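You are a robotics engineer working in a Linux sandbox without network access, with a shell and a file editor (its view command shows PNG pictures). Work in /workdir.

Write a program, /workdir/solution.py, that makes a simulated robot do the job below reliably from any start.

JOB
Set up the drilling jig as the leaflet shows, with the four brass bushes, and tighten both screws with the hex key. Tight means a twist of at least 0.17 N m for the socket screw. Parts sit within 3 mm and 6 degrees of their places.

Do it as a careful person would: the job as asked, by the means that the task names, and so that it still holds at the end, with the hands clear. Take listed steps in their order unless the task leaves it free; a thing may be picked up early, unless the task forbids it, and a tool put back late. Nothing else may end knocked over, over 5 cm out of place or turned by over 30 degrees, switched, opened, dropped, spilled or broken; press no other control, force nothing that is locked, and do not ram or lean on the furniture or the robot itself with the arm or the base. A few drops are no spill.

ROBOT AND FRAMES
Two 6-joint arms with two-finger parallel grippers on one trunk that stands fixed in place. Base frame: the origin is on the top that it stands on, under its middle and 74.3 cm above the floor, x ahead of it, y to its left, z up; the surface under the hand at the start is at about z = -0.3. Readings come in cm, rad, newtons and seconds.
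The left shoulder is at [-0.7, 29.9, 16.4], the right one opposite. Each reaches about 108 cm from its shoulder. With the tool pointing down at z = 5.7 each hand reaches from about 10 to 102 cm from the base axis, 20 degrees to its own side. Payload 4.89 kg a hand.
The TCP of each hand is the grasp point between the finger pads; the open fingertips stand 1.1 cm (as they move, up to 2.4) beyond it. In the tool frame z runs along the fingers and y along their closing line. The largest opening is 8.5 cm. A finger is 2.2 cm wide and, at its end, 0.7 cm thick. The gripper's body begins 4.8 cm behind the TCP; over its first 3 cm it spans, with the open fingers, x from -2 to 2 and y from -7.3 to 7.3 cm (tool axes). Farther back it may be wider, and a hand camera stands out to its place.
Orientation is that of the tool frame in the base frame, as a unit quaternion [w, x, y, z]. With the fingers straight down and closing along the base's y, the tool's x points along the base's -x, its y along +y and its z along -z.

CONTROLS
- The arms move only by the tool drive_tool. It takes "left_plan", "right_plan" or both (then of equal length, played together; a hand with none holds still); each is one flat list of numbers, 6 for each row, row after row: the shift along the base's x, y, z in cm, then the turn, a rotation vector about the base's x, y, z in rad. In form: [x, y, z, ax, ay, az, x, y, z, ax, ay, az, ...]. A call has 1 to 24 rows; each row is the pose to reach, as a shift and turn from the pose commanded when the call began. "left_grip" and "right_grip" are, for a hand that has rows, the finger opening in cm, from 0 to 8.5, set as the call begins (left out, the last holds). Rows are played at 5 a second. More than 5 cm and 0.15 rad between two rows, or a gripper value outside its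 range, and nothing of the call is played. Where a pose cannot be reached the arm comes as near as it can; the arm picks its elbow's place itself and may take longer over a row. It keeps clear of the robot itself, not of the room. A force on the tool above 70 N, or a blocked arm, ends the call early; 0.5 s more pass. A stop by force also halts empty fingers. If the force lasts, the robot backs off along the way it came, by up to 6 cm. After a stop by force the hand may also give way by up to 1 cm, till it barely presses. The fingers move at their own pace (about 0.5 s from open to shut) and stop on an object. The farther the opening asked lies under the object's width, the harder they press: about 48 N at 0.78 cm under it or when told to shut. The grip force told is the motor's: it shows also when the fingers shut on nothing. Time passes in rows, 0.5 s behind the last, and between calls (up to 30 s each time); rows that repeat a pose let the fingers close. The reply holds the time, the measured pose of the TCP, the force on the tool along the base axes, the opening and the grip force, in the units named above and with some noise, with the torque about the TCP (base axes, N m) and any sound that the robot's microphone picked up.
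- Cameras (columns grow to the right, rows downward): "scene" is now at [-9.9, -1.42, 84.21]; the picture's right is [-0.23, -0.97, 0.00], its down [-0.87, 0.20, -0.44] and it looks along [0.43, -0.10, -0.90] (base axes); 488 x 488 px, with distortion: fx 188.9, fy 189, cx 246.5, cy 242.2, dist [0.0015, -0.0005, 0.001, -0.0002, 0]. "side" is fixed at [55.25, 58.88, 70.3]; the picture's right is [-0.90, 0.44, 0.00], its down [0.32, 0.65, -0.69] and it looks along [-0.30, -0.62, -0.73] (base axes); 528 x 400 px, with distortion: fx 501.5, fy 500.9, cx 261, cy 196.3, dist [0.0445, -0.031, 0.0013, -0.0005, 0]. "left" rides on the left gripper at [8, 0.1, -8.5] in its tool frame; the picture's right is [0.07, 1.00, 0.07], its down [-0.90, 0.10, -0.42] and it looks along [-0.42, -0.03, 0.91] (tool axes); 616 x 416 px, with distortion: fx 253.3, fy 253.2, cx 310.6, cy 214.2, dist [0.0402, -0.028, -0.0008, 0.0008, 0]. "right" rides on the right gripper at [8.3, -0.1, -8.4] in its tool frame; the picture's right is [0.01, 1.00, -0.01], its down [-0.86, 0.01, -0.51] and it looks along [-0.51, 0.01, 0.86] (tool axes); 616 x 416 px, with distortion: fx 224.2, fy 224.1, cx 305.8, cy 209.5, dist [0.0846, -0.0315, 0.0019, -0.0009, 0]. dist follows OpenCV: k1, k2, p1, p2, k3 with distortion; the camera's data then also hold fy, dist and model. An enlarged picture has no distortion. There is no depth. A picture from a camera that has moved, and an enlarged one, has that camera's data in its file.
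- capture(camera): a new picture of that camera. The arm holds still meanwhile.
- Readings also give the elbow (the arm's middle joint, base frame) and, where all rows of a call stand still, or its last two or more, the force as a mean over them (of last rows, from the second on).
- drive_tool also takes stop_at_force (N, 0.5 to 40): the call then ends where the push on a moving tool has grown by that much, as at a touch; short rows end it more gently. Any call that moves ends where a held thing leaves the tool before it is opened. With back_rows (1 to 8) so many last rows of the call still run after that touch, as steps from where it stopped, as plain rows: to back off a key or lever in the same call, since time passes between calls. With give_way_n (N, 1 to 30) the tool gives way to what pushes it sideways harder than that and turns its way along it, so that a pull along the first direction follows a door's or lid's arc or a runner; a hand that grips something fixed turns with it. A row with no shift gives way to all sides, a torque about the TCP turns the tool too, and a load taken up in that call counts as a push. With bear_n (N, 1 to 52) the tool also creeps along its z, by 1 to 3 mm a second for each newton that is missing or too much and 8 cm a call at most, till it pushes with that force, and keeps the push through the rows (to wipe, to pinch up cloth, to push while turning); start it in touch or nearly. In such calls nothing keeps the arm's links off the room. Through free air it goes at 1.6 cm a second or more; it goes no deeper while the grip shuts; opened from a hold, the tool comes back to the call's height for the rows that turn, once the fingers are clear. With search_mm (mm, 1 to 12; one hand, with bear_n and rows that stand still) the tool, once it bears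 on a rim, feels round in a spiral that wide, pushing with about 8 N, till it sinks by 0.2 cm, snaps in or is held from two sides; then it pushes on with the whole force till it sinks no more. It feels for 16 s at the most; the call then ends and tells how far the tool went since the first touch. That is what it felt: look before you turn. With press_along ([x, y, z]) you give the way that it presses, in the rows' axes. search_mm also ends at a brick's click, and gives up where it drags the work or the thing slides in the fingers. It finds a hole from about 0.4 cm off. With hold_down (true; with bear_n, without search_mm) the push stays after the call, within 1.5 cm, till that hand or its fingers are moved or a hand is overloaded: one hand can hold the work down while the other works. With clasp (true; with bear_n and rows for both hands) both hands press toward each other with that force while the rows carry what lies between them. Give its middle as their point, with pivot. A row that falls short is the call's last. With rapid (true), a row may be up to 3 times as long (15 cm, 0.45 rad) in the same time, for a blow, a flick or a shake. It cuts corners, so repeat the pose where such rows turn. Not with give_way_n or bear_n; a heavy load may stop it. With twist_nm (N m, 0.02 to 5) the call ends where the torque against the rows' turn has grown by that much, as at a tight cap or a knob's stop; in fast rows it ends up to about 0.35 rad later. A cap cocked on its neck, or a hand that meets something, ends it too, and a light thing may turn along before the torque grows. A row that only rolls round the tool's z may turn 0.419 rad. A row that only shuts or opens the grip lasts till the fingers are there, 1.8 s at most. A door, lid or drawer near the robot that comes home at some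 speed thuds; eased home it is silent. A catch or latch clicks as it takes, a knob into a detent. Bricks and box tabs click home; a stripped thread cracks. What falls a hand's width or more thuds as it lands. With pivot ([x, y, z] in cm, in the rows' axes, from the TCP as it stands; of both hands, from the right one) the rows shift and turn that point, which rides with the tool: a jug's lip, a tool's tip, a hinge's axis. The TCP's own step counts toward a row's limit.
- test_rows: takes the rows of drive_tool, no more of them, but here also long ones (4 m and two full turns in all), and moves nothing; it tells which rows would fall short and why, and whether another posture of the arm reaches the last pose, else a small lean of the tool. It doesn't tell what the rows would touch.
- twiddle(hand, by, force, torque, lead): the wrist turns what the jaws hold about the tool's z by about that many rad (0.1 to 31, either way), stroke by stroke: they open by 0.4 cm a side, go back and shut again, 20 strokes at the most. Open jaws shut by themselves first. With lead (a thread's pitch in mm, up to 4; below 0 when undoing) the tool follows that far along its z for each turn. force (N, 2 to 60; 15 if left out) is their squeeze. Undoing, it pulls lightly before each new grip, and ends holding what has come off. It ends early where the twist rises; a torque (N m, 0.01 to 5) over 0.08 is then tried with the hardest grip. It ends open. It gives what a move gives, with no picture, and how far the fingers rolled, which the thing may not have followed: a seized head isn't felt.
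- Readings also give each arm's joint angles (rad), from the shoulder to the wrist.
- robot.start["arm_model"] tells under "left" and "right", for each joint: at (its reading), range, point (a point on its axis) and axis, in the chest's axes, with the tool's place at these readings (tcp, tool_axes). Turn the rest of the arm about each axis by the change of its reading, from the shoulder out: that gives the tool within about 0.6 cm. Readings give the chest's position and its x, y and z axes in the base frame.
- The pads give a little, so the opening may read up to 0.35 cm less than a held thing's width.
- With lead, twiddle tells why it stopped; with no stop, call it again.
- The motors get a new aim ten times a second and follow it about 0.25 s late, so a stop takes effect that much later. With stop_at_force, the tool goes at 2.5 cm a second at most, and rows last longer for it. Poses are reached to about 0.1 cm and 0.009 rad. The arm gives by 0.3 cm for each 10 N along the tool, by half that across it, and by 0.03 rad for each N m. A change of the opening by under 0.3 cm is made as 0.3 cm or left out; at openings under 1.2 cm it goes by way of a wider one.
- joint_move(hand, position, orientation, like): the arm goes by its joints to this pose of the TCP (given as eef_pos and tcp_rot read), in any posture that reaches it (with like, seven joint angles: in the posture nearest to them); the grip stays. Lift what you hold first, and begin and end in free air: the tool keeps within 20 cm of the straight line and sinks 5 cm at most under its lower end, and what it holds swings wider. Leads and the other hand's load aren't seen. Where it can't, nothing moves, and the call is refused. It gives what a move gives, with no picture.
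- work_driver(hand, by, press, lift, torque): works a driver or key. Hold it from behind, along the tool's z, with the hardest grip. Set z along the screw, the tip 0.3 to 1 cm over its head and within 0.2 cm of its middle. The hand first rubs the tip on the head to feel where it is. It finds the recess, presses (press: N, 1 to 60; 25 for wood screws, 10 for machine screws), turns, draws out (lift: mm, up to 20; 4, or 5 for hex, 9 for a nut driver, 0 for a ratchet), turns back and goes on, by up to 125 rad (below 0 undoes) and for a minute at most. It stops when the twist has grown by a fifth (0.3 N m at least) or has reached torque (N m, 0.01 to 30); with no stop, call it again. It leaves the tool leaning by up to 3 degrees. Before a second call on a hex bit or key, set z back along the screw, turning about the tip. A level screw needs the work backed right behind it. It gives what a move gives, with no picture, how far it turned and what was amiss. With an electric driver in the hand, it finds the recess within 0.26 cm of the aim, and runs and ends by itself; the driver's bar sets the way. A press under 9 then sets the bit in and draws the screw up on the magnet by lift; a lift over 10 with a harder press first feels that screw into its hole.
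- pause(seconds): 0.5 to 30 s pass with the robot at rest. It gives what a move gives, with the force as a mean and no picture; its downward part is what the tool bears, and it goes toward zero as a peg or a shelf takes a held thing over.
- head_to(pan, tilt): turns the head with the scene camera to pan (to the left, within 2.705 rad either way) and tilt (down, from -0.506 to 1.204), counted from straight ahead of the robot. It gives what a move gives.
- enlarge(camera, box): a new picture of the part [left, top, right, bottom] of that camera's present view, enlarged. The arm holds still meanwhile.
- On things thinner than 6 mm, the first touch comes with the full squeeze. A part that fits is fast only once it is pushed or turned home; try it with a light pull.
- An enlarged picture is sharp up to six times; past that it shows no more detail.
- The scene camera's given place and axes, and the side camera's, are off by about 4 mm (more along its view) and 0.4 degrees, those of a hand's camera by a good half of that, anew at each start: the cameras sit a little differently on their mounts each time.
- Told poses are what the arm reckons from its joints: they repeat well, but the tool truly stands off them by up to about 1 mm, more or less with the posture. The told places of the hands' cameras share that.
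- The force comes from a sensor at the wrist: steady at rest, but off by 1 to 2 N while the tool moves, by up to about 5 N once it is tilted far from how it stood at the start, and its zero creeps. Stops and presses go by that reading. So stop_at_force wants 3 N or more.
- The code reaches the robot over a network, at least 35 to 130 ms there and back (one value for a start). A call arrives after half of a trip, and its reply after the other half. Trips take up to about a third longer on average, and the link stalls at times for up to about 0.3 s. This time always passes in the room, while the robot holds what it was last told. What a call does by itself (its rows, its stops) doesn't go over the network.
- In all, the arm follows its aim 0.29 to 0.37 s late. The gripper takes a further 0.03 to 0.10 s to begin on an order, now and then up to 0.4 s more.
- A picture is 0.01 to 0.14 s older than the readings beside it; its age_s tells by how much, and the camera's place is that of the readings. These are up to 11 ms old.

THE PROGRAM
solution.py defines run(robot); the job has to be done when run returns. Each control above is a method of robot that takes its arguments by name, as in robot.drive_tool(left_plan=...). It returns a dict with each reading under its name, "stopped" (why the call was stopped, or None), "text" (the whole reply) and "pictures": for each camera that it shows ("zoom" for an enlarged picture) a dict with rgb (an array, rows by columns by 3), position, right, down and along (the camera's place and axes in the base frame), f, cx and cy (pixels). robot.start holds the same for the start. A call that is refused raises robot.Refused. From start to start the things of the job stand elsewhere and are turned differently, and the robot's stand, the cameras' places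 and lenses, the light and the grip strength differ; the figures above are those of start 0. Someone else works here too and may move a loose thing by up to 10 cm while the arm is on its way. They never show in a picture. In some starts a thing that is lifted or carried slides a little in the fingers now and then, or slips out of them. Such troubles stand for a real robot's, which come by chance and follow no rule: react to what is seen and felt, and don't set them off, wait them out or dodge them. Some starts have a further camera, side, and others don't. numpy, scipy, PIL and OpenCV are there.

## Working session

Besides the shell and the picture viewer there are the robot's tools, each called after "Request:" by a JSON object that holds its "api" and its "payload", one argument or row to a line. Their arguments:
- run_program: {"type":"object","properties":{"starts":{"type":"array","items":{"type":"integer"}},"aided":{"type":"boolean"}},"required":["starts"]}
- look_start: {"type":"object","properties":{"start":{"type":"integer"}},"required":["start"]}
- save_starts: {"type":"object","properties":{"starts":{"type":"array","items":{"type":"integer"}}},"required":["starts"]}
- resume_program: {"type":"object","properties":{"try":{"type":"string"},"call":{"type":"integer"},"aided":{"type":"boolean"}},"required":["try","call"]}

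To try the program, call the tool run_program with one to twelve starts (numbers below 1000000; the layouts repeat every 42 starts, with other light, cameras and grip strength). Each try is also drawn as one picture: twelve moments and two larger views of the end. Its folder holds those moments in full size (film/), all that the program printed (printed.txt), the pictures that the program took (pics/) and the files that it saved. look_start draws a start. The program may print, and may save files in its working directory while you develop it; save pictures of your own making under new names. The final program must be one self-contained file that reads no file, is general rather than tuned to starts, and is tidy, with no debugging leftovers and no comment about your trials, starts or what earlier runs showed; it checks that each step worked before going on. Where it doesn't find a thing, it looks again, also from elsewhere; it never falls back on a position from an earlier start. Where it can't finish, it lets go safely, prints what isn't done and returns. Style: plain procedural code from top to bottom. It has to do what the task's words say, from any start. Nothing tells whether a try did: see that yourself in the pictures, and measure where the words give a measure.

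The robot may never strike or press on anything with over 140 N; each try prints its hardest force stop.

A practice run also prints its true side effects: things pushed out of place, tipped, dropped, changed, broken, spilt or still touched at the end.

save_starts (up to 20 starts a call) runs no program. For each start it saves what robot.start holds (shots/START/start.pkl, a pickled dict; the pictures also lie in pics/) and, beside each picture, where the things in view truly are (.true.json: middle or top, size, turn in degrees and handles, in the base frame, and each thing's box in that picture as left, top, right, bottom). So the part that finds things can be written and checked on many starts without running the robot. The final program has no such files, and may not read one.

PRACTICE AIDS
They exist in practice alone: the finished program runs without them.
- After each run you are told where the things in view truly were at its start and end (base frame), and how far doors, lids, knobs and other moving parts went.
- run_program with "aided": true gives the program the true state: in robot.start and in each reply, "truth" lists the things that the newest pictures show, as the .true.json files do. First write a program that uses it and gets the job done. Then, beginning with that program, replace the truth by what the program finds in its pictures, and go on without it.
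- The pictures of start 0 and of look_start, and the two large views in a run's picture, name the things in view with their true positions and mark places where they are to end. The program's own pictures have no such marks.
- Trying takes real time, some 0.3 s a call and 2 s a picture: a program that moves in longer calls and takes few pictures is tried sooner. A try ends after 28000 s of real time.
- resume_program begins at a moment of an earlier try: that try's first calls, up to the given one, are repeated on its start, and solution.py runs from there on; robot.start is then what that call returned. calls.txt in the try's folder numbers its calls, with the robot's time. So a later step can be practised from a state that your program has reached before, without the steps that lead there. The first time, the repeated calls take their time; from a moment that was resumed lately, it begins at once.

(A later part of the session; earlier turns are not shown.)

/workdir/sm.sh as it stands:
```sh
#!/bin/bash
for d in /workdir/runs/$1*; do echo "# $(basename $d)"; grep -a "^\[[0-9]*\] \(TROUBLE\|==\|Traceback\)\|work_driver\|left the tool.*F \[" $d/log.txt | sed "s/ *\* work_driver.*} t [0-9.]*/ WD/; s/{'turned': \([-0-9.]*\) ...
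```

Request:
{"api": "run_program", "payload": {
  "starts": [141,143,155,165,166,167,126,130,135,142,144,145],
  "aided": true
}}

```text
start 141: the program ran to its end; ended at 1387 s after 717 calls; force stops 0; side effects: none; picture: runs/051_start141/film.png
truly, at the start (base frame, cm): jig fence middle [36.7, 32.9, 0.4], turned -20.0 degrees; side stop middle [39.1, 14.3, 0.5], turned 40.0 degrees; bush plate middle [8.0, 23.7, 0.3], turned 92.0 degrees; brass bush middle [28.8, -18.9, 3.8], turned -12.0 degrees; brass bush middle [27.3, -22.7, 3.8], turned 145.0 degrees; brass bush middle [25.7, -26.5, 3.8], turned -44.0 degrees; brass bush middle [24.2, -30.3, 3.8], turned 69.0 degrees; socket screw middle [16.7, -12.1, 0.2], turned 131.0 degrees; socket screw middle [38.3, -5.0, 0.2], turned -10.0 degrees; hex key middle [38.5, -26.2, 5.8], turned -112.0 degrees; leaflet middle [56.0, -6.0, 12.2], turned -87.0 degrees; black bush middle [33.6, -20.9, 3.8], turned -112.0 degrees; black bush middle [32.0, -24.6, 3.8], turned -112.0 degrees; bush holder middle [31.7, -26.7, 1.7], turned -112.0 degrees
truly, at the end (base frame, cm): jig fence middle [34.1, 0.7, 2.2], turned -88.0 degrees; side stop middle [26.1, 8.7, 2.4], turned -87.0 degrees; bush plate middle [32.8, 0.7, 3.6], turned -88.0 degrees; brass bush middle [31.0, 3.7, 4.2], turned -62.0 degrees; brass bush middle [31.2, -2.3, 4.2], turned -11.0 degrees; brass bush middle [30.9, 6.5, 4.2], turned 71.0 degrees; brass bush middle [31.3, -5.1, 4.2], turned 63.0 degrees; socket screw middle [34.0, 3.0, 2.9], turned 68.0 degrees; socket screw middle [34.2, -1.5, 2.9], turned -85.0 degrees
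The jig is set up and both screws are tight.

start 143: the program ran to its end; ended at 1255 s after 715 calls; force stops 0; side effects: none; picture: runs/051_start143/film.png
truly, at the start (base frame, cm): jig fence middle [42.0, -3.8, -0.2], turned 169.0 degrees; side stop middle [34.9, -16.1, -0.1], turned -96.0 degrees; bush plate middle [17.6, -10.4, -0.3], turned 131.0 degrees; brass bush middle [19.1, -55.9, 3.3], turned -173.0 degrees; brass bush middle [20.4, -59.9, 3.3], turned -55.0 degrees; brass bush middle [21.7, -63.9, 3.3], turned 59.0 degrees; brass bush middle [22.9, -67.9, 3.3], turned -86.0 degrees; socket screw middle [25.2, -33.3, -0.4], turned -169.0 degrees; socket screw middle [21.7, -43.0, -0.4], turned 171.0 degrees; hex key middle [31.6, -55.2, 5.3], turned -72.0 degrees; black bush middle [25.4, -58.3, 3.3], turned -72.0 degrees; bush holder middle [26.5, -60.1, 1.1], turned -72.0 degrees; leaflet middle [59.6, -31.5, 12.4], turned -85.0 degrees; black bush middle [24.1, -54.3, 3.3], turned -72.0 degrees; cabinet leg middle [31.8, 28.4, 5.0], turned -83.0 degrees
truly, at the end (base frame, cm): jig fence middle [38.4, -32.5, 1.7], turned 97.0 degrees; side stop middle [29.6, -25.1, 1.8], turned -83.0 degrees; bush plate middle [37.2, -32.6, 3.0], turned -83.0 degrees; brass bush middle [36.2, -38.7, 3.7], turned 79.0 degrees; brass bush middle [35.1, -29.7, 3.7], turned 39.0 degrees; brass bush middle [35.8, -35.9, 3.7], turned 141.0 degrees; brass bush middle [34.8, -26.9, 3.7], turned 52.0 degrees; socket screw middle [38.7, -34.7, 2.3], turned -30.0 degrees; socket screw middle [38.1, -30.1, 2.3], turned 93.0 degrees
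The jig is set up and both screws are tight.

start 155: the program ran to its end; ended at 1121 s after 638 calls; force stops 0; side effects: none; picture: runs/051_start155/film.png
truly, at the start (base frame, cm): jig fence middle [18.7, 5.8, -0.2], turned 86.0 degrees; side stop middle [32.7, 13.3, -0.1], turned 52.0 degrees; bush plate middle [31.9, 35.6, -0.3], turned -60.0 degrees; brass bush middle [23.3, -26.2, 3.1], turned 17.0 degrees; brass bush middle [23.2, -30.2, 3.1], turned -153.0 degrees; brass bush middle [23.1, -34.2, 3.1], turned -13.0 degrees; brass bush middle [23.0, -38.3, 3.1], turned 2.0 degrees; socket screw middle [15.5, -34.3, -0.4], turned -111.0 degrees; socket screw middle [36.2, -20.1, -0.4], turned -58.0 degrees; leaflet middle [56.0, -3.3, 13.0], turned -85.0 degrees; hex key middle [34.8, -29.4, 5.1], turned -91.0 degrees; black bush middle [28.2, -30.3, 3.1], turned -91.0 degrees; black bush middle [28.3, -26.3, 3.1], turned -91.0 degrees; bush holder middle [28.7, -32.3, 1.1], turned -91.0 degrees
truly, at the end (base frame, cm): jig fence middle [33.0, -6.5, 1.6], turned 90.0 degrees; side stop middle [25.5, 1.6, 1.7], turned 90.0 degrees; bush plate middle [31.8, -6.5, 2.9], turned -90.0 degrees; brass bush middle [30.1, -3.5, 3.5], turned -72.0 degrees; brass bush middle [30.1, -9.5, 3.5], turned -77.0 degrees; brass bush middle [30.1, -0.8, 3.5], turned 107.0 degrees; brass bush middle [30.1, -12.2, 3.5], turned 123.0 degrees; socket screw middle [33.0, -8.7, 2.2], turned 69.0 degrees; socket screw middle [33.1, -4.2, 2.2], turned 86.0 degrees
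The jig is set up and both screws are tight.

start 165: the program ran to its end; ended at 1155 s after 672 calls; force stops 0; side effects: none; picture: runs/051_start165/film.png
truly, at the start (base frame, cm): jig fence middle [31.7, 28.9, -0.1], turned -113.0 degrees; side stop middle [16.1, -4.7, -0.1], turned 151.0 degrees; bush plate middle [33.8, 14.6, -0.2], turned -159.0 degrees; brass bush middle [28.8, -22.4, 3.0], turned 154.0 degrees; brass bush middle [28.5, -26.1, 3.0], turned -97.0 degrees; brass bush middle [28.1, -29.7, 3.0], turned -149.0 degrees; brass bush middle [27.7, -33.4, 3.0], turned 146.0 degrees; socket screw middle [21.6, -42.7, -0.3], turned -167.0 degrees; hex key middle [39.1, -26.2, 4.8], turned -96.0 degrees; black bush middle [33.1, -26.5, 3.0], turned -96.0 degrees; bush holder middle [33.3, -28.4, 1.1], turned -96.0 degrees; black bush middle [33.5, -22.9, 3.0], turned -96.0 degrees; leaflet middle [56.9, -15.5, 13.3], turned -98.0 degrees
truly, at the end (base frame, cm): jig fence middle [34.1, -5.5, 1.5], turned -95.0 degrees; side stop middle [27.7, 2.5, 1.6], turned 85.0 degrees; bush plate middle [33.0, -5.5, 2.7], turned -95.0 degrees; brass bush middle [31.6, -2.6, 3.3], turned -113.0 degrees; brass bush middle [31.2, -8.0, 3.3], turned 54.0 degrees; brass bush middle [31.9, -0.1, 3.3], turned -27.0 degrees; brass bush middle [31.0, -10.5, 3.3], turned -107.0 degrees; socket screw middle [33.9, -7.5, 2.1], turned -58.0 degrees; socket screw middle [34.3, -3.5, 2.1], turned 27.0 degrees
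The jig is set up and both screws are tight.

start 166: the program ran to its end; ended at 1038 s after 649 calls; force stops 0; side effects: none; picture: runs/051_start166/film.png
truly, at the start (base frame, cm): jig fence middle [23.8, 32.7, 0.3], turned -179.0 degrees; side stop middle [13.6, 3.2, 0.4], turned 131.0 degrees; bush plate middle [43.8, 23.0, 0.2], turned -110.0 degrees; brass bush middle [28.0, -32.2, 3.6], turned -93.0 degrees; brass bush middle [28.4, -36.1, 3.6], turned -12.0 degrees; brass bush middle [28.7, -39.9, 3.6], turned -79.0 degrees; brass bush middle [29.1, -43.8, 3.6], turned 65.0 degrees; socket screw middle [7.5, -25.6, 0.1], turned 123.0 degrees; socket screw middle [37.9, -20.5, 0.1], turned -21.0 degrees; leaflet middle [58.3, -9.5, 12.7], turned -88.0 degrees; hex key middle [39.4, -34.0, 5.5], turned -84.0 degrees; black bush middle [33.2, -35.6, 3.6], turned -84.0 degrees; bush holder middle [33.9, -37.5, 1.6], turned -84.0 degrees; black bush middle [32.8, -31.7, 3.6], turned -84.0 degrees
truly, at the end (base frame, cm): jig fence middle [35.5, -7.0, 2.1], turned -94.0 degrees; side stop middle [28.8, 1.4, 2.2], turned -94.0 degrees; bush plate middle [34.3, -6.9, 3.3], turned -94.0 degrees; brass bush middle [32.9, -3.9, 3.9], turned 2.0 degrees; brass bush middle [32.5, -9.6, 3.9], turned -66.0 degrees; brass bush middle [33.1, -1.3, 3.9], turned -86.0 degrees; brass bush middle [32.3, -12.2, 3.9], turned 175.0 degrees; socket screw middle [35.4, -9.1, 2.6], turned 107.0 degrees; socket screw middle [35.7, -4.8, 2.6], turned -122.0 degrees
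The jig is set up and both screws are tight.

start 167: the program ran to its end; ended at 1074 s after 637 calls; force stops 0; side effects: none; picture: runs/051_start167/film.png
truly, at the start (base frame, cm): jig fence middle [26.7, 40.9, 0.1], turned 124.0 degrees; side stop middle [40.6, 24.4, 0.3], turned 73.0 degrees; bush plate middle [47.7, 38.3, 0.0], turned -54.0 degrees; brass bush middle [24.5, -19.9, 3.7], turned 48.0 degrees; brass bush middle [24.2, -24.1, 3.7], turned -81.0 degrees; brass bush middle [23.8, -28.3, 3.7], turned 163.0 degrees; brass bush middle [23.5, -32.5, 3.7], turned -130.0 degrees; socket screw middle [16.3, -18.3, 0.0], turned 70.0 degrees; socket screw middle [38.7, -40.4, 0.0], turned 138.0 degrees; leaflet middle [55.2, -5.4, 13.1], turned -91.0 degrees; hex key middle [36.3, -24.0, 5.7], turned -95.0 degrees; black bush middle [29.4, -24.5, 3.7], turned -95.0 degrees; black bush middle [29.8, -20.4, 3.7], turned -95.0 degrees; bush holder middle [29.8, -26.7, 1.5], turned -95.0 degrees
truly, at the end (base frame, cm): jig fence middle [38.1, 3.5, 2.0], turned -96.0 degrees; side stop middle [31.1, 12.7, 2.1], turned 84.0 degrees; bush plate middle [36.9, 3.7, 3.4], turned -96.0 degrees; brass bush middle [35.4, 6.9, 4.1], turned -73.0 degrees; brass bush middle [34.8, 0.8, 4.1], turned -52.0 degrees; brass bush middle [35.7, 9.7, 4.1], turned -123.0 degrees; brass bush middle [34.5, -2.1, 4.1], turned -132.0 degrees; socket screw middle [38.4, 5.8, 2.7], turned 135.0 degrees; socket screw middle [37.9, 1.2, 2.7], turned 32.0 degrees
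The jig is set up and both screws are tight.

start 126: the program ran to its end; ended at 1167 s after 655 calls; force stops 0; side effects: none; picture: runs/051_start126/film.png
truly, at the start (base frame, cm): jig fence middle [24.1, 11.6, 0.4], turned -176.0 degrees; side stop middle [18.5, -8.2, 0.5], turned -136.0 degrees; bush plate middle [44.1, 23.1, 0.3], turned -39.0 degrees; brass bush middle [21.9, -27.9, 3.8], turned -165.0 degrees; brass bush middle [21.8, -31.8, 3.8], turned -159.0 degrees; brass bush middle [21.8, -35.8, 3.8], turned -128.0 degrees; brass bush middle [21.7, -39.8, 3.8], turned 151.0 degrees; socket screw middle [24.4, -51.4, 0.2], turned -113.0 degrees; socket screw middle [10.4, -21.5, 0.2], turned -173.0 degrees; leaflet middle [54.2, -19.0, 12.4], turned -81.0 degrees; hex key middle [33.2, -31.0, 5.7], turned -91.0 degrees; black bush middle [26.8, -27.9, 3.8], turned -91.0 degrees; bush holder middle [27.2, -33.9, 1.7], turned -91.0 degrees
truly, at the end (base frame, cm): jig fence middle [33.5, -10.1, 2.2], turned 87.0 degrees; side stop middle [26.5, -1.7, 2.3], turned 86.0 degrees; bush plate middle [32.4, -10.0, 3.5], turned -93.0 degrees; brass bush middle [30.9, -6.9, 4.1], turned 87.0 degrees; brass bush middle [30.5, -12.8, 4.1], turned 2.0 degrees; brass bush middle [31.0, -4.3, 4.1], turned 78.0 degrees; brass bush middle [30.4, -15.4, 4.1], turned 89.0 degrees; socket screw middle [33.4, -12.2, 2.8], turned 169.0 degrees
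The jig is set up and both screws are tight.

start 130: the program ran to its end; ended at 1250 s after 688 calls; force stops 0; side effects: none; picture: runs/051_start130/film.png
truly, at the start (base frame, cm): jig fence middle [22.1, 45.3, 0.6], turned -97.0 degrees; side stop middle [30.5, 44.0, 0.6], turned 140.0 degrees; bush plate middle [36.1, 21.7, 0.5], turned 152.0 degrees; brass bush middle [20.8, -21.0, 3.7], turned 18.0 degrees; brass bush middle [20.6, -24.7, 3.7], turned -100.0 degrees; brass bush middle [20.4, -28.5, 3.7], turned -178.0 degrees; brass bush middle [20.1, -32.3, 3.7], turned 180.0 degrees; socket screw middle [12.5, -20.0, 0.4], turned -179.0 degrees; socket screw middle [28.8, -14.8, 0.4], turned -67.0 degrees; leaflet middle [48.9, -7.6, 12.3], turned -101.0 degrees; hex key middle [31.5, -24.5, 5.5], turned -93.0 degrees; black bush middle [25.5, -21.3, 3.7], turned -93.0 degrees; black bush middle [25.3, -25.0, 3.7], turned -93.0 degrees; bush holder middle [25.6, -26.9, 1.8], turned -93.0 degrees; leaflet middle [59.6, 66.4, 12.3], turned -93.0 degrees
truly, at the end (base frame, cm): jig fence middle [29.7, -1.1, 2.3], turned -93.0 degrees; side stop middle [23.0, 6.8, 2.3], turned -93.0 degrees; bush plate middle [28.6, -1.0, 3.5], turned -93.0 degrees; brass bush middle [27.1, 1.8, 4.1], turned 37.0 degrees; brass bush middle [26.8, -3.8, 4.1], turned -130.0 degrees; brass bush middle [27.3, 4.4, 4.1], turned 168.0 degrees; brass bush middle [26.7, -6.2, 4.1], turned -59.0 degrees; socket screw middle [29.6, -3.1, 2.8], turned -57.0 degrees; socket screw middle [29.8, 1.0, 2.8], turned 23.0 degrees
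The jig is set up and both screws are tight.

start 135: the program ran to its end; ended at 950 s after 572 calls; force stops 0; side effects: none; picture: runs/051_start135/film.png
truly, at the start (base frame, cm): jig fence middle [47.7, 45.4, 0.1], turned 75.0 degrees; side stop middle [20.7, 37.8, 0.2], turned -167.0 degrees; bush plate middle [27.9, 40.5, 0.0], turned -79.0 degrees; brass bush middle [26.1, -4.6, 3.4], turned 120.0 degrees; brass bush middle [24.8, -8.4, 3.4], turned 58.0 degrees; brass bush middle [23.5, -12.2, 3.4], turned -47.0 degrees; brass bush middle [22.1, -16.1, 3.4], turned -89.0 degrees; socket screw middle [13.0, -10.9, -0.1], turned 115.0 degrees; socket screw middle [25.4, -32.7, -0.1], turned 97.0 degrees; hex key middle [36.1, -11.2, 5.4], turned -109.0 degrees; leaflet middle [50.6, 8.2, 13.1], turned -85.0 degrees; black bush middle [30.9, -6.2, 3.4], turned -109.0 degrees; black bush middle [29.6, -10.0, 3.4], turned -109.0 degrees; bush holder middle [29.4, -12.1, 1.4], turned -109.0 degrees; leaflet middle [54.1, 81.7, 13.1], turned -86.0 degrees
truly, at the end (base frame, cm): jig fence middle [33.7, 10.9, 1.9], turned 94.0 degrees; side stop middle [25.5, 18.5, 2.0], turned -86.0 degrees; bush plate middle [32.4, 10.8, 3.2], turned -86.0 degrees; brass bush middle [30.4, 13.6, 3.8], turned -8.0 degrees; brass bush middle [30.9, 7.6, 3.8], turned -24.0 degrees; brass bush middle [30.3, 16.4, 3.8], turned 142.0 degrees; brass bush middle [31.1, 4.9, 3.8], turned -172.0 degrees; socket screw middle [33.8, 8.7, 2.5], turned 83.0 degrees; socket screw middle [33.5, 13.1, 2.5], turned 149.0 degrees
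The jig is set up and both screws are tight.

start 142: the program ran to its end; ended at 1047 s after 612 calls; force stops 1, the hardest at 70 N; side effects: none; picture: runs/051_start142/film.png
truly, at the start (base frame, cm): jig fence middle [17.2, 25.8, 0.4], turned -2.0 degrees; side stop middle [22.2, 8.1, 0.5], turned -45.0 degrees; bush plate middle [52.0, 21.8, 0.3], turned 92.0 degrees; brass bush middle [31.5, -26.3, 3.5], turned -63.0 degrees; brass bush middle [31.8, -30.0, 3.5], turned -20.0 degrees; brass bush middle [32.0, -33.7, 3.5], turned -28.0 degrees; brass bush middle [32.3, -37.4, 3.5], turned 39.0 degrees; socket screw middle [40.9, -5.7, 0.2], turned 180.0 degrees; socket screw middle [22.8, -25.7, 0.2], turned 154.0 degrees; leaflet middle [60.4, -14.8, 12.8], turned -81.0 degrees; hex key middle [42.4, -28.3, 5.3], turned -86.0 degrees; black bush middle [36.2, -26.0, 3.5], turned -86.0 degrees; black bush middle [36.4, -29.7, 3.5], turned -86.0 degrees; bush holder middle [37.0, -31.5, 1.6], turned -86.0 degrees
truly, at the end (base frame, cm): jig fence middle [37.7, -8.3, 2.1], turned -84.0 degrees; side stop middle [29.9, -1.7, 2.2], turned 96.0 degrees; bush plate middle [36.6, -8.5, 3.3], turned -84.0 degrees; brass bush middle [34.7, -6.0, 3.9], turned 88.0 degrees; brass bush middle [35.3, -11.4, 3.9], turned 118.0 degrees; brass bush middle [34.4, -3.5, 3.9], turned -55.0 degrees; brass bush middle [35.6, -14.0, 3.9], turned -78.0 degrees; socket screw middle [37.9, -10.4, 2.6], turned 15.0 degrees
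The jig is set up and both screws are tight.

start 144: the program ran to its end; ended at 1138 s after 759 calls; force stops 0; side effects: none; picture: runs/051_start144/film.png
truly, at the start (base frame, cm): jig fence middle [25.4, 30.8, 0.6], turned 13.0 degrees; side stop middle [24.2, 14.6, 0.7], turned -64.0 degrees; bush plate middle [48.2, 27.8, 0.5], turned -21.0 degrees; brass bush middle [29.4, -27.2, 3.7], turned 58.0 degrees; brass bush middle [29.8, -30.9, 3.7], turned -108.0 degrees; brass bush middle [30.2, -34.6, 3.7], turned -170.0 degrees; brass bush middle [30.5, -38.3, 3.7], turned -120.0 degrees; socket screw middle [21.8, -16.4, 0.4], turned 173.0 degrees; socket screw middle [17.9, -31.7, 0.4], turned 177.0 degrees; hex key middle [40.4, -28.9, 5.5], turned -85.0 degrees; leaflet middle [56.6, -5.0, 13.4], turned -95.0 degrees; black bush middle [34.5, -30.4, 3.7], turned -85.0 degrees; bush holder middle [35.1, -32.3, 1.8], turned -85.0 degrees; black bush middle [34.1, -26.7, 3.7], turned -85.0 degrees
truly, at the end (base frame, cm): jig fence middle [34.8, -1.6, 2.3], turned -85.0 degrees; side stop middle [27.1, 5.2, 2.4], turned -85.0 degrees; bush plate middle [33.6, -1.7, 3.5], turned -85.0 degrees; brass bush middle [31.8, 0.9, 4.1], turned 102.0 degrees; brass bush middle [32.3, -4.7, 4.1], turned -123.0 degrees; brass bush middle [31.6, 3.4, 4.1], turned 149.0 degrees; brass bush middle [32.5, -7.1, 4.1], turned 120.0 degrees; socket screw middle [35.0, -3.7, 2.8], turned -141.0 degrees; socket screw middle [34.6, 0.4, 2.8], turned -54.0 degrees
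The jig is set up and both screws are tight.

start 145: the program ran to its end; ended at 1054 s after 657 calls; force stops 0; side effects: none; picture: runs/051_start145/film.png
truly, at the start (base frame, cm): jig fence middle [29.4, 34.8, 0.7], turned -126.0 degrees; side stop middle [26.3, 47.3, 0.7], turned -19.0 degrees; bush plate middle [47.8, 42.2, 0.6], turned 66.0 degrees; brass bush middle [19.7, -15.8, 3.7], turned 58.0 degrees; brass bush middle [19.4, -19.5, 3.7], turned 32.0 degrees; brass bush middle [19.1, -23.2, 3.7], turned 30.0 degrees; socket screw middle [16.6, 5.4, 0.5], turned 92.0 degrees; socket screw middle [41.3, -16.8, 0.5], turned -43.0 degrees; leaflet middle [55.6, 10.2, 12.7], turned -93.0 degrees; hex key middle [30.0, -19.4, 5.6], turned -95.0 degrees
truly, at the end (base frame, cm): jig fence middle [35.6, 8.9, 2.3], turned -88.0 degrees; side stop middle [28.3, 15.9, 2.4], turned -88.0 degrees; bush plate middle [34.5, 8.8, 3.5], turned -88.0 degrees; brass bush middle [32.8, 11.4, 4.1], turned 155.0 degrees; brass bush middle [33.0, 6.0, 4.1], turned 175.0 degrees; brass bush middle [32.7, 13.9, 4.1], turned 67.0 degrees; brass bush middle [33.2, 3.4, 4.1], turned -58.0 degrees; socket screw middle [35.5, 10.8, 2.9], turned -74.0 degrees; socket screw middle [35.7, 6.8, 2.9], turned -123.0 degrees
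The jig is set up and both screws are tight.
```

```bash
cd /workdir && ./sm.sh 051 2>&1 | cut -c1-220 | head -80; cat build.sh
```

```text
# 051_start126
45: fence;86: ! the fingers missed the stop;124: plate;153: screw;240: screw;301: tighten;335: WD 8.378;357: WD 2.601;379: WD 6.091;401: WD TIGHT 0.035;410: tighten;433: WD 4.014;455: WD 2.094;477: WD TIGHT 1.117;485: pu

# 051_start130
45: fence;79: ! right hand would fall short: row 15 (row 15: the arm ;86: ! right hand would fall short: row 3 (row 3: the arm wo;99: ! the fingers met something beside the fence;104: ! the fence is not where it was seen

# 051_start135
49: fence;124: ! the fingers missed the stop;162: plate;189: screw;256: screw;289: tighten;321: WD 9.634;345: WD TIGHT 8.744;355: tighten;378: WD 8.552;402: WD TIGHT 8.762;412: put_key_back;552: check_over;

# 051_start141
45: fence;105: plate;136: screw;201: screw;258: tighten;292: WD 9.652;314: WD 2.618;336: WD TIGHT 4.259;346: tighten;369: WD 3.857;391: WD NOREC 0.0;471: WD 8.081;493: WD NOREC 0.0;555: put_key_back;697: check_over;

# 051_start142
45: fence;101: plate;136: screw;201: screw;218: ! the fingers missed the screw;287: tighten;321: WD {'stops so far': '1, the hardest at 70 N', 'turned;343: WD {'stops so far': '1, the hardest at 70 N', 'turned;365: WD TI

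# 051_start143
56: fence;112: plate;143: screw;176: screw;267: tighten;305: WD 4.032;327: WD 11.048;349: WD TIGHT 0.593;356: tighten;379: WD 8.43;401: WD TIGHT 3.63;411: put_key_back;454: SLIP;454: ! the held thing left the tool; the c

# 051_start144
47: fence;89: SLIP;89: ! the held thing left the tool; the commanded pose is ;127: plate;140: SLIP;140: ! the held thing left the tool; the commanded pose is;180: screw;213: screw;276: tighten;308: WD 10.001;334: WD TIGH

# 051_start145
45: fence;85: ! the fingers met something beside the fence;149: plate;180: screw;243: screw;304: tighten;336: WD 4.555;360: WD NOREC 0.0;420: tighten;441: WD 10.018;463: WD 2.112;487: WD TIGHT 2.426;493: put_key_back;637

# 051_start155
45: fence;101: plate;130: screw;191: screw;233: ! the fingers missed the screw;329: tighten;361: WD 9.948;385: WD 6.44;411: WD TIGHT 0.035;420: tighten;441: WD 8.57;465: WD TIGHT 7.086;476: put_key_back;618: check_over;

# 051_start165
49: fence;57: ! the fingers met something beside the fence;118: plate;155: screw;201: ! left hand would fall short: row 3 (row 3: the arm wo;215: ! left hand would fall short: row 3 (row 3: the arm wo;276: screw;339: tig

# 051_start166
45: fence;62: SLIP;62: ! the held thing left the tool; the commanded pose is ;132: plate;159: screw;224: screw;311: tighten;343: WD 13.771;368: WD 2.112;394: WD TIGHT 0.279;402: tighten;425: WD 8.622;451: WD TIGHT 3.735;

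# 051_start167
47: fence;137: plate;170: screw;231: screw;274: ! left hand would fall short: row 22 (row 22: the arm ;282: ! left hand would fall short: row 2, 3 (row 2: the arm;351: tighten;383: WD 12.043;405: WD TIGHT 8.238;415: tigh

#!/bin/bash
# usage: build.sh [extra files] ; with no argument builds the final program (log lines stripped)
cd /workdir
if [ $# = 0 ]; then cat src/*.py | grep -v '^ *log(' > solution.py; else cat src/*.py "$@" > solution.py; fi
python3 -c "import ast;ast.parse(open('solution.py').read())"
```

```bash
cd /workdir && ls; ls -d */ | head -50; ls runs 2>/dev/null | tail -20; df -h . | tail -1
```

```text
backup
bs.pkl
bs.py
build.sh
dev.py
ds.py
ed.py
exp
floor.py
held.py
kt.py
lg.sh
lib.py
mos.py
pics
probe2.pkl
runs
shots
sm.sh
solution.py
src
start0
survey.py
survey2.py
t.py
t2.py
t3.py
t4.py
topmaps.py
wd.py
backup/
exp/
pics/
runs/
shots/
src/
start0/
048_start136
048_start137
048_start138
048_start139
048_start140
049_start131
050_start0
050_start9
051_start126
051_start130
051_start135
051_start141
051_start142
051_start143
051_start144
051_start145
051_start155
051_start165
051_start166
051_start167
/dev/vda        252G  6.7G   75G   9% /
```

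```bash
cd /workdir && ./sm.sh 051 2>&1 | cut -c1-900 | grep -A1 "start141\|start142\|start145\|start143"; cat sm.sh; cat lg.sh; ls runs/051_start142
```

```text
# 051_start141
45: fence;105: plate;136: screw;201: screw;258: tighten;292: WD 9.652;314: WD 2.618;336: WD TIGHT 4.259;346: tighten;369: WD 3.857;391: WD NOREC 0.0;471: WD 8.081;493: WD NOREC 0.0;555: put_key_back;697: check_over;
--
# 051_start142
45: fence;101: plate;136: screw;201: screw;218: ! the fingers missed the screw;287: tighten;321: WD {'stops so far': '1, the hardest at 70 N', 'turned;343: WD {'stops so far': '1, the hardest at 70 N', 'turned;365: WD TIGHT {'stops so far': '1, the hardest at 70 N', 't;372: tighten;395: WD {'stops so far': '1, the hardest at 70 N', 'turned;417: WD {'stops so far': '1, the hardest at 70 N', 'turned;439: WD TIGHT {'stops so far': '1, the hardest at 70 N', 't;448: put_key_back;592: check_over;
--
# 051_start143
56: fence;112: plate;143: screw;176: screw;267: tighten;305: WD 4.032;327: WD 11.048;349: WD TIGHT 0.593;356: tighten;379: WD 8.43;401: WD TIGHT 3.63;411: put_key_back;454: SLIP;454: ! the held thing left the tool; the commanded pose is;470: ! the bush is not where it was seen;695: check_over;
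--
# 051_start145
45: fence;85: ! the fingers met something beside the fence;149: plate;180: screw;243: screw;304: tighten;336: WD 4.555;360: WD NOREC 0.0;420: tighten;441: WD 10.018;463: WD 2.112;487: WD TIGHT 2.426;493: put_key_back;637: check_over;
#!/bin/bash
for d in /workdir/runs/$1*; do echo "# $(basename $d)"; grep -a "^\[[0-9]*\] \(TROUBLE\|==\|Traceback\)\|work_driver\|left the tool.*F \[" $d/log.txt | sed "s/ *\* work_driver.*} t [0-9.]*/ WD/; s/{'turned': \([-0-9.]*\).*/\1/; s/the twist has grown/TIGHT/; s/the bit has found no recess/NOREC/; s/ *\* drive_tool.*left the tool.*/ SLIP/; s/stopped in row.*hand)://; s/== //; s/install //; s/TROUBLE/!/" | cut -c1-60 | tr -d '[' | tr ']\n' ':;' | sed 's/  */ /g' | sed "s#[0-9]*: \(bush\|stop\|free_hand\|park\|get_bearings\);##g" | cut -c1-1100; echo; done
#!/bin/bash
# lg.sh run from to [pattern-to-drop]
awk -F'[][]' -v a=$2 -v b=$3 '/^\[/{k=($2>=a&&$2<=b)} k' /workdir/runs/$1/log.txt | grep -v "colour\|stock" | grep -v "${4:-@@@}" | sed "s/{'hand.*0.3}//; s/stopped in row//; s/drive_tool//; s/'stop_at_force': //; s/  */ /g" | cut -c1-${W:-170}
calls.txt
film
film.png
log.txt
pics
printed.txt
solution.py
v020.pkl
v023.pkl
v026.pkl
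v029.pkl
v032.pkl
v035.pkl
v038.pkl
v041.pkl
v044.pkl
v045.pkl
v049.pkl
v050.pkl
v056.pkl
v059.pkl
v062.pkl
v065.pkl
v072.pkl
v076.pkl
v077.pkl
v083.pkl
v088.pkl
v091.pkl
v094.pkl
v101.pkl
v107.pkl
v108.pkl
v114.pkl
v121.pkl
v124.pkl
v127.pkl
v136.pkl
v139.pkl
v148.pkl
v151.pkl
v154.pkl
v157.pkl
v162.pkl
v165.pkl
v168.pkl
v171.pkl
v175.pkl
v176.pkl
v183.pkl
v188.pkl
v191.pkl
v194.pkl
v201.pkl
v204.pkl
v207.pkl
v211.pkl
v212.pkl
v225.pkl
v226.pkl
v229.pkl
v232.pkl
v238.pkl
v239.pkl
v246.pkl
v257.pkl
v261.pkl
v262.pkl
v269.pkl
v274.pkl
v277.pkl
v280.pkl
v287.pkl
v293.pkl
v294.pkl
v300.pkl
v303.pkl
v306.pkl
v309.pkl
v312.pkl
v315.pkl
v318.pkl
v325.pkl
v328.pkl
v331.pkl
v334.pkl
v337.pkl
v340.pkl
v347.pkl
v350.pkl
v353.pkl
v356.pkl
v359.pkl
v362.pkl
v377.pkl
v380.pkl
v383.pkl
v386.pkl
v389.pkl
v392.pkl
v399.pkl
v402.pkl
v405.pkl
v408.pkl
v411.pkl
v414.pkl
v421.pkl
v424.pkl
v427.pkl
v430.pkl
v433.pkl
v436.pkl
v453.pkl
v454.pkl
v457.pkl
v460.pkl
v463.pkl
v466.pkl
v469.pkl
v476.pkl
v480.pkl
v481.pkl
v487.pkl
v492.pkl
v495.pkl
v498.pkl
v505.pkl
v509.pkl
v510.pkl
v516.pkl
v521.pkl
v524.pkl
v527.pkl
v534.pkl
v538.pkl
v539.pkl
v545.pkl
v548.pkl
v551.pkl
v554.pkl
v561.pkl
v567.pkl
v568.pkl
v574.pkl
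v579.pkl
v582.pkl
v585.pkl
v592.pkl
v595.pkl
v598.pkl
v601.pkl
v604.pkl
v607.pkl
w101.pkl
w136.pkl
w15.pkl
w201.pkl
w287.pkl
w372.pkl
w448.pkl
w45.pkl
w476.pkl
w505.pkl
w534.pkl
w561.pkl
w592.pkl
w607.pkl
w608.pkl
w72.pkl
```

```bash
cd /workdir && cat src/z_run.py
```

```text
# ---------------------------------------------------------------- the job

# In N m. The job asks for 0.17; the margin covers the wrist sensor's error.
WORKING_TWIST, SURE_TWIST = 0.3, 0.28


def take_stock(world, holder):
    """Sees what the holder's seats have in them; a seat that can't be seen is taken to hold some other bush."""
    arm = look_at(world, holder, 24)
    refresh(world, hand_view(world, arm), [holder])
    if holder not in world.things:
        raise Trouble("the holder is not where it was seen")
    view = hand_view(world, arm, holder.T[:3, 3] + 2 * UP, 11)
    refresh(world, view, [holder])
    world.things = [thing for thing in world.things if thing.kind != "other bush"]
    for kind in ("key", "bush"):
        for seat in seats_on(holder, kind):
            found = find_in_seat(world, kind, view, seat)
            log("   stock", brief(found))
            if occupant(world, seat):
                continue
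            if min(merit(found), found.seen) > 0.45 and right_colour(found, view):
                world.things.append(found)
            elif kind == "bush" and (found.match > 0.45 or found.seen < 0.4):
                world.things.append(seated("other bush", seat))


def spare_things(world, kind):
    return [thing for thing in world.things if thing.kind == kind and (kind == "key" or not thing.seat or thing.seat.support.kind == "holder")]


def locate(world, kind):
    """A thing of this kind that has not been built in yet, or else the one that a search turns up."""
    if kind in world.last_seen:
        with contextlib.suppress(Trouble):
            return add_thing(world, search_by_hand(world, kind, 5))
    for _ in range(2 * (kind in ("bush", "key"))):
        if not spare_things(world, kind):
            take_stock(world, locate(world, "holder"))
    for thing in sorted(spare_things(world, kind), key=lambda thing: bool(thing.seat)):
        return examine(world, thing) if kind == "screw" else thing
    return add_thing(world, search_by_hand(world, kind, 14))


def free_hand(world):
    """Leaves the working hand empty and in free air.

    What it still holds goes back to its stand or on the table; failing that, it is set down on whatever is below.
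    """
    arm = world.arms[0]
    for attempt in range(6):
        drive(world, arm, [arm.T])
        if arm.held:
            set_fingers(world, arm, 0)
        if arm.held and arm.opening < 0.3:
            forget(world, arm.held)
            arm.held = None
        if arm.T[2, 3] < 25 and clearance(world, arm, arm.q[None], tool_balls(arm))[0] < 1.5:
            if not feel_to(world, arm, raised(arm.T, 5) if arm.held else backed(arm.T), 25) and arm.held:
                break
        if not arm.held:
            return
        spots = free_stands(world, arm.held) * (attempt != 2) + table_seats(world, arm.held, range(len(RESTS[arm.held.kind])))
        spot = next((s for s in spots if best_seating(world, arm, arm.held, arm.grip, arm.opening, letting_go(arm.held, s))[0] < 5 + attempt), None)
        if spot:
            with contextlib.suppress(Trouble):
                put(world, arm, spot)
    for _ in range(4):
        if not feel_to(world, arm, raised(arm.T, -10), 5):
            break
    forget(world, arm.held)
    release(world, arm)


def persist(world, step, *arguments):
    """Repeats a step of the job till it works."""
    for arm in world.arms:
        arm.refused = []
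    for attempt in range(18):
        try:
            if attempt:
                free_hand(world)
            return step(world, *arguments)
        except (Trouble, world.robot.Refused) as trouble:
            last = str(trouble)
            log("TROUBLE", last)
    raise Trouble(last)


def install(world, kind, seat):
    while not occupant(world, seat):
        arm = world.arms[0]
        if arm.held:
            put(world, arm, seat)
        else:
            thing = locate(world, kind)
            if thing in spare_things(world, kind) and not occupant(world, seat):
                fetch(world, thing, seat)
    return occupant(world, seat)


def held_straight(arm):
    """Tells whether the key still lies along the tool's axis and deep enough between the pads."""
    tip, handle = apply(arm.grip, np.outer((-5.6, 4.5), arm.held.scale * UP))
    return max(norm(tip[:2]), norm(handle[:2])) < 0.6 and handle[2] < fingertip(arm.opening) - 0.8


def takes_twist(world, arm, idle):
    """Turns the key on in small steps till the resting wrist feels the twist that is asked for; tells whether it did."""
    for _ in range(25):
        drive(world, arm, [arm.aim @ spin(0.025)] * 2)
        if arm.twist - idle > SURE_TWIST:
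            log("   twist", arm.twist, idle, _)
            return True
    return False


def draw_out(world, arm, idle):
    """Takes the twist off the key and lifts it out of the screw."""
    for _ in range(6):
        if abs(arm.twist - idle) > 0.05:
            drive(world, arm, [arm.aim @ spin(-0.06 * np.sign(arm.twist - idle))] * 2)
        if feel_to(world, arm, arm.aim @ pose(-2 * UP), 20, 0.2):
            return
        drive(world, arm, [arm.aim] * 5, give_way_n=2)
    raise Trouble("the key did not come out of the screw")


def stroke(world, arm, middle, idle):
    """Sets the key into the screw, turns it by a third of a turn and draws it out; tells whether the screw is tight."""
    axis = pose(apply(middle @ arm.grip, -5.6 * arm.held.scale * UP))
    poses = [axis @ spin(angle) @ inv(axis) @ middle for angle in np.linspace(np.pi / 3, -np.pi / 3, 49)]
    shift_to(world, arm, raised(poses[0], 1.2))
    feel_to(world, arm, raised(poses[0], -1.6), 4, 0.1)
    tight = False
    for part in (poses[1:25], poses[25:]):
        if drive(world, arm, [raised(T, arm.aim[2, 3] - T[2, 3]) for T in part], bear_n=6, twist_nm=0.15)["stopped"]:
            tight = takes_twist(world, arm, idle)
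            break
    draw_out(world, arm, idle)
    return tight


def tighten(world, seat):
    """Turns a screw till it takes the twist. Where the driver routine misses the socket, plain strokes get a turn."""
    missed = False
    for _ in range(10):
        arm = world.arms[0] if world.arms[0].held else fetch(world, locate(world, "key"), seat)
        line_up(world, arm, seat)
        if not held_straight(arm):
            raise Trouble("the key lies askew in the fingers")
        middle, idle = arm.aim, arm.twist
        log("   tip", apply(arm.grip, -5.6 * world.scale * UP), middle[:3, 3], idle)
        if missed:
            missed, tight = False, any(stroke(world, arm, middle, idle) for _ in range(6))
        else:
            why = str(read(world, world.robot.work_driver(hand=arm.hand, by=40, press=10, lift=5, torque=WORKING_TWIST))["stopped"])
            arm.aim = arm.T
            missed, tight = "recess" in why, "twist" in why and takes_twist(world, arm, idle)
            draw_out(world, arm, idle)
        if tight:
            return shift_to(world, arm, raised(arm.T, 2))
    raise Trouble("the screw does not come tight")


def check_over(world, plate):
    """Looks at the parts that nothing holds down, and tells whether all of them are still in their places."""
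    parts = [occupant(world, seat) for seat in seats_on(world.jig, "stop") + seats_on(plate, "bush")]
    for part in filter(None, parts):
        arm = look_at(world, part, 16)
        with contextlib.suppress(Trouble):
            confirm(world, arm, part, part.seat)
    return all(part in world.things for part in parts)


def get_bearings(world):
    world.arms.sort(key=lambda arm: abs(norm(world.jig.T[:3, 3] - SHOULDER * MIRROR[arm.hand]) - 50))
    make_ready(world, world.arms[0])
    locate(world, "bush")


def put_key_back(world):
    install(world, "key", *seats_on(locate(world, "holder"), "key"))


def new_world(robot):
    arms = [SimpleNamespace(hand=hand, lens=robot.start["pictures"][hand], mount=np.eye(4), calibrated=False, held=None,
                            trail=[], refused=[]) for hand in HANDS]
    world = SimpleNamespace(robot=robot, arms=arms, things=[], room=[], floor=-0.4, scale=1.0, last_seen={}, misses=[],
                            random=np.random.default_rng(0))
    read(world, robot.start)
    for arm in arms:
        arm.aim, arm.camera = arm.T, inv(arm.T) @ camera_pose(arm.lens)
    return world


def run(robot):
    world = new_world(robot)
    to_do = ["fence", "stop", "plate", "screws", "tightening", "key back in its holder", "bushes"]
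    try:
        survey(world)
        persist(world, get_bearings)
        for kind in ("fence", "stop"):
            persist(world, install, kind, *seats_on(world.jig, kind))
            to_do.remove(kind)
        plate = persist(world, install, "plate", *seats_on(world.jig, "plate"))
        to_do.remove("plate")
        for seat in seats_on(plate, "screw"):
            persist(world, install, "screw", seat)
        to_do.remove("screws")
        for seat in seats_on(plate, "key"):
            persist(world, tighten, seat)
        to_do.remove("tightening")
        persist(world, put_key_back)
        to_do.remove("key back in its holder")
        for _ in range(4):
            persist(world, install, "stop", *seats_on(world.jig, "stop"))
            for seat in seats_on(plate, "bush"):
                persist(world, install, "bush", seat)
            if persist(world, check_over, plate):
                break
        else:
            raise Trouble("a bush or the stop is not seen in its place")
        print("The jig is set up and both screws are tight.")
    except (Trouble, robot.Refused) as trouble:
        print(f"Not done: {', '.join(to_do)} ({trouble}).")
    try:
        persist(world, free_hand)
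        persist(world, park, *world.arms)
    except Trouble as trouble:
        print(f"The arms are not folded away ({trouble}).")
```

```bash
cd /workdir && grep -an "70 N\|force on the tool" runs/051_start142/log.txt | head -3 | cut -c1-500; grep -an "stop" runs/051_start142/calls.txt | head -20 | cut -c1-250; W=220 ./lg.sh 051_start142 201 260 | head -90
```

```text
92:[217]   * drive_tool {'left_grip': 0.0} t 330.5 stopped in row 1 (left hand): the force on the tool passed its limit at 70 N (the readings are from after the stop) {'stops so far': '1, the hardest at 70 N'} [41.92, -5.78, 3.02] F [-1.5, 0.1, 4.9] M [0.12, 0.19, -0.03] 0.74
111:[251]   * drive_tool {'stop_at_force': 5} t 395.7 stopped in row 21 (left hand): touch {'stops so far': '1, the hardest at 70 N'} [14.0, -9.07, 2.16] F [0.7, -0.8, 1.1] M [0.07, 0.08, 0.03] 3.94
117:[266]   * drive_tool {'stop_at_force': 4} t 416.3 stopped in row 6 (left hand): touch {'stops so far': '1, the hardest at 70 N'} [16.53, -8.87, 2.23] F [1.0, -1.0, 1.3] M [0.18, 0.01, -0.15] 2.61
[201] confirm <screw [37.48 -6.24 2.96] yaw -83.3 tilt 0.0 m0.62 s0.63> [ 0. 0.06 -0. 0. 0. 0. ]
[201] put left seat(plate,[37.48 -6.3 2.96]) -> None
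[201] install screw seat(plate,[37.48 -6.3 2.96]) -> <screw [37.48 -6.24 2.96] yaw -83.3 tilt 0.0 m0.66 s1.00>
[201] == install screw
[204] find screw [40.83 -5.71 0.15] [3 3] [<screw [40.83 -5.71 0.15] yaw 68.6 tilt 84.2 m0.56 s0.69>] -> [<screw [40.92 -5.69 0.15] yaw 70.1 tilt 84.2 m0.56 s1.00>]
[204] examine <screw [40.92 -5.69 0.15] yaw 70.1 tilt 84.2 m0.56 s0.69> -> <screw [40.92 -5.69 0.15] yaw 70.1 tilt 84.2 m0.56 s0.69>
[207] find screw [40.92 -5.69 0.15] [3 3] [<screw [40.92 -5.69 0.15] yaw 70.1 tilt 84.2 m0.56 s0.69>] -> [<screw [40.91 -5.69 0.15] yaw 70.6 tilt 84.2 m0.59 s1.00>]
[207] examine <screw [40.91 -5.69 0.15] yaw 70.6 tilt 84.2 m0.56 s0.69> -> <screw [40.91 -5.69 0.15] yaw 70.6 tilt 84.2 m0.56 s0.69>
[207] better_place <screw [40.91 -5.69 0.15] yaw 70.6 tilt 84.2 m0.56 s0.69> seat(plate,[ 37.96 -10.38 2.96]) inf -> seat(table,[14. -8.9 0.15])
[207] grasp <screw [40.91 -5.69 0.15] yaw 70.6 tilt 84.2 m0.56 s0.69> plan(left 3.56 3.65 zin[ 0.98 0.14 -0.15])
[212] inspect <screw [40.95 -5.64 0.15] yaw 70.7 tilt 84.2 m0.58 s0.99> 0.46
[216] deeper -0.3630700587256168
[217] * {'left_grip': 0.0} t 330.5 1 (left hand): the force on the tool passed its limit at 70 N (the readings are from after the stop) {'stops so far': '1, the hardest at 70 N'} [41.92, -5.78, 3.02] F [-1.5, 0.1, 4.9] M
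[218] forget <screw [40.95 -5.64 0.15] yaw 70.7 tilt 84.2 m0.56 s0.69> -> None
[218] pick <screw [40.95 -5.64 0.15] yaw 70.7 tilt 84.2 m0.56 s0.69> seat(table,[14. -8.9 0.15]) TROUBLE the fingers missed the screw
[218] install screw seat(plate,[ 37.96 -10.38 2.96]) TROUBLE the fingers missed the screw
[218] TROUBLE the fingers missed the screw
[220] free_hand -> None
[225] find screw [43.35 -8.28 0.18] [26 26] -> [<screw [41.68 -7.31 0.15] yaw 91.4 tilt 84.2 m0.72 s1.00>]
[226] find screw [41.68 -7.31 0.15] [3 3] -> [<screw [41.65 -7.3 0.15] yaw 91.5 tilt 84.2 m0.74 s1.00>]
[229] find screw [41.65 -7.3 0.15] [3 3] [<screw [41.65 -7.3 0.15] yaw 91.5 tilt 84.2 m0.74 s1.00>] -> [<screw [41.7 -7.34 0.16] yaw 90.8 tilt 84.2 m0.67 s1.00>]
[229] examine <screw [41.7 -7.34 0.16] yaw 90.9 tilt 84.2 m0.74 s1.00> -> <screw [41.7 -7.34 0.16] yaw 90.9 tilt 84.2 m0.74 s1.00>
[229] search_by_hand screw 5 -> <screw [41.7 -7.34 0.16] yaw 90.9 tilt 84.2 m0.74 s1.00>
[232] find screw [41.7 -7.34 0.16] [3 3] [<screw [41.7 -7.34 0.16] yaw 90.9 tilt 84.2 m0.74 s1.00>] -> [<screw [41.7 -7.34 0.16] yaw 91.0 tilt 84.2 m0.77 s1.00>]
[232] examine <screw [41.7 -7.34 0.16] yaw 91.0 tilt 84.2 m0.74 s1.00> -> <screw [41.7 -7.34 0.16] yaw 91.0 tilt 84.2 m0.74 s1.00>
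[232] better_place <screw [41.7 -7.34 0.16] yaw 91.0 tilt 84.2 m0.74 s1.00> seat(plate,[ 37.96 -10.38 2.96]) inf -> seat(table,[14. -8.9 0.15])
[232] grasp <screw [41.7 -7.34 0.16] yaw 91.0 tilt 84.2 m0.74 s1.00> plan(left 3.70 3.76 zin[ 0.98 0.15 -0.1 ])
[239] inspect <screw [41.65 -7.31 0.16] yaw 92.2 tilt 84.2 m0.76 s1.00> 0.63
[243] deeper -0.3677885023138725
[246] measure_grip left -> <screw [41.63 -7.3 4. ] yaw 92.1 tilt 84.1 m0.51 s0.74>
[246] pick <screw [41.63 -7.3 4. ] yaw 92.1 tilt 84.1 m0.74 s1.00> seat(table,[14. -8.9 0.15]) -> left
[251] * {5} t 395.7 21 (left hand): touch {'stops so far': '1, the hardest at 70 N'} [14.0, -9.07, 2.16] F [0.7, -0.8, 1.1] M [0.07, 0.08, 0.03] 3.94
[257] find screw [14.02 -8.89 0.2 ] [3 3] [<screw [14.02 -8.89 0.2 ] yaw 1.6 tilt 84.3 m0.74 s1.00>] -> [<screw [14.01 -8.85 0.15] yaw 0.9 tilt 84.2 m0.57 s1.00>]
[257] examine <screw [14.01 -8.85 0.15] yaw 0.9 tilt 84.2 m0.74 s1.00> -> <screw [14.01 -8.85 0.15] yaw 0.9 tilt 84.2 m0.74 s1.00>
[257] put left seat(table,[14. -8.9 0.15]) -> <screw [14.01 -8.85 0.15] yaw 0.9 tilt 84.2 m0.74 s1.00>
[257] grasp <screw [14.01 -8.85 0.15] yaw 0.9 tilt 84.2 m0.74 s1.00> plan(left 1.34 2.34 zin[ 0.66 -0. -0.75])
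```

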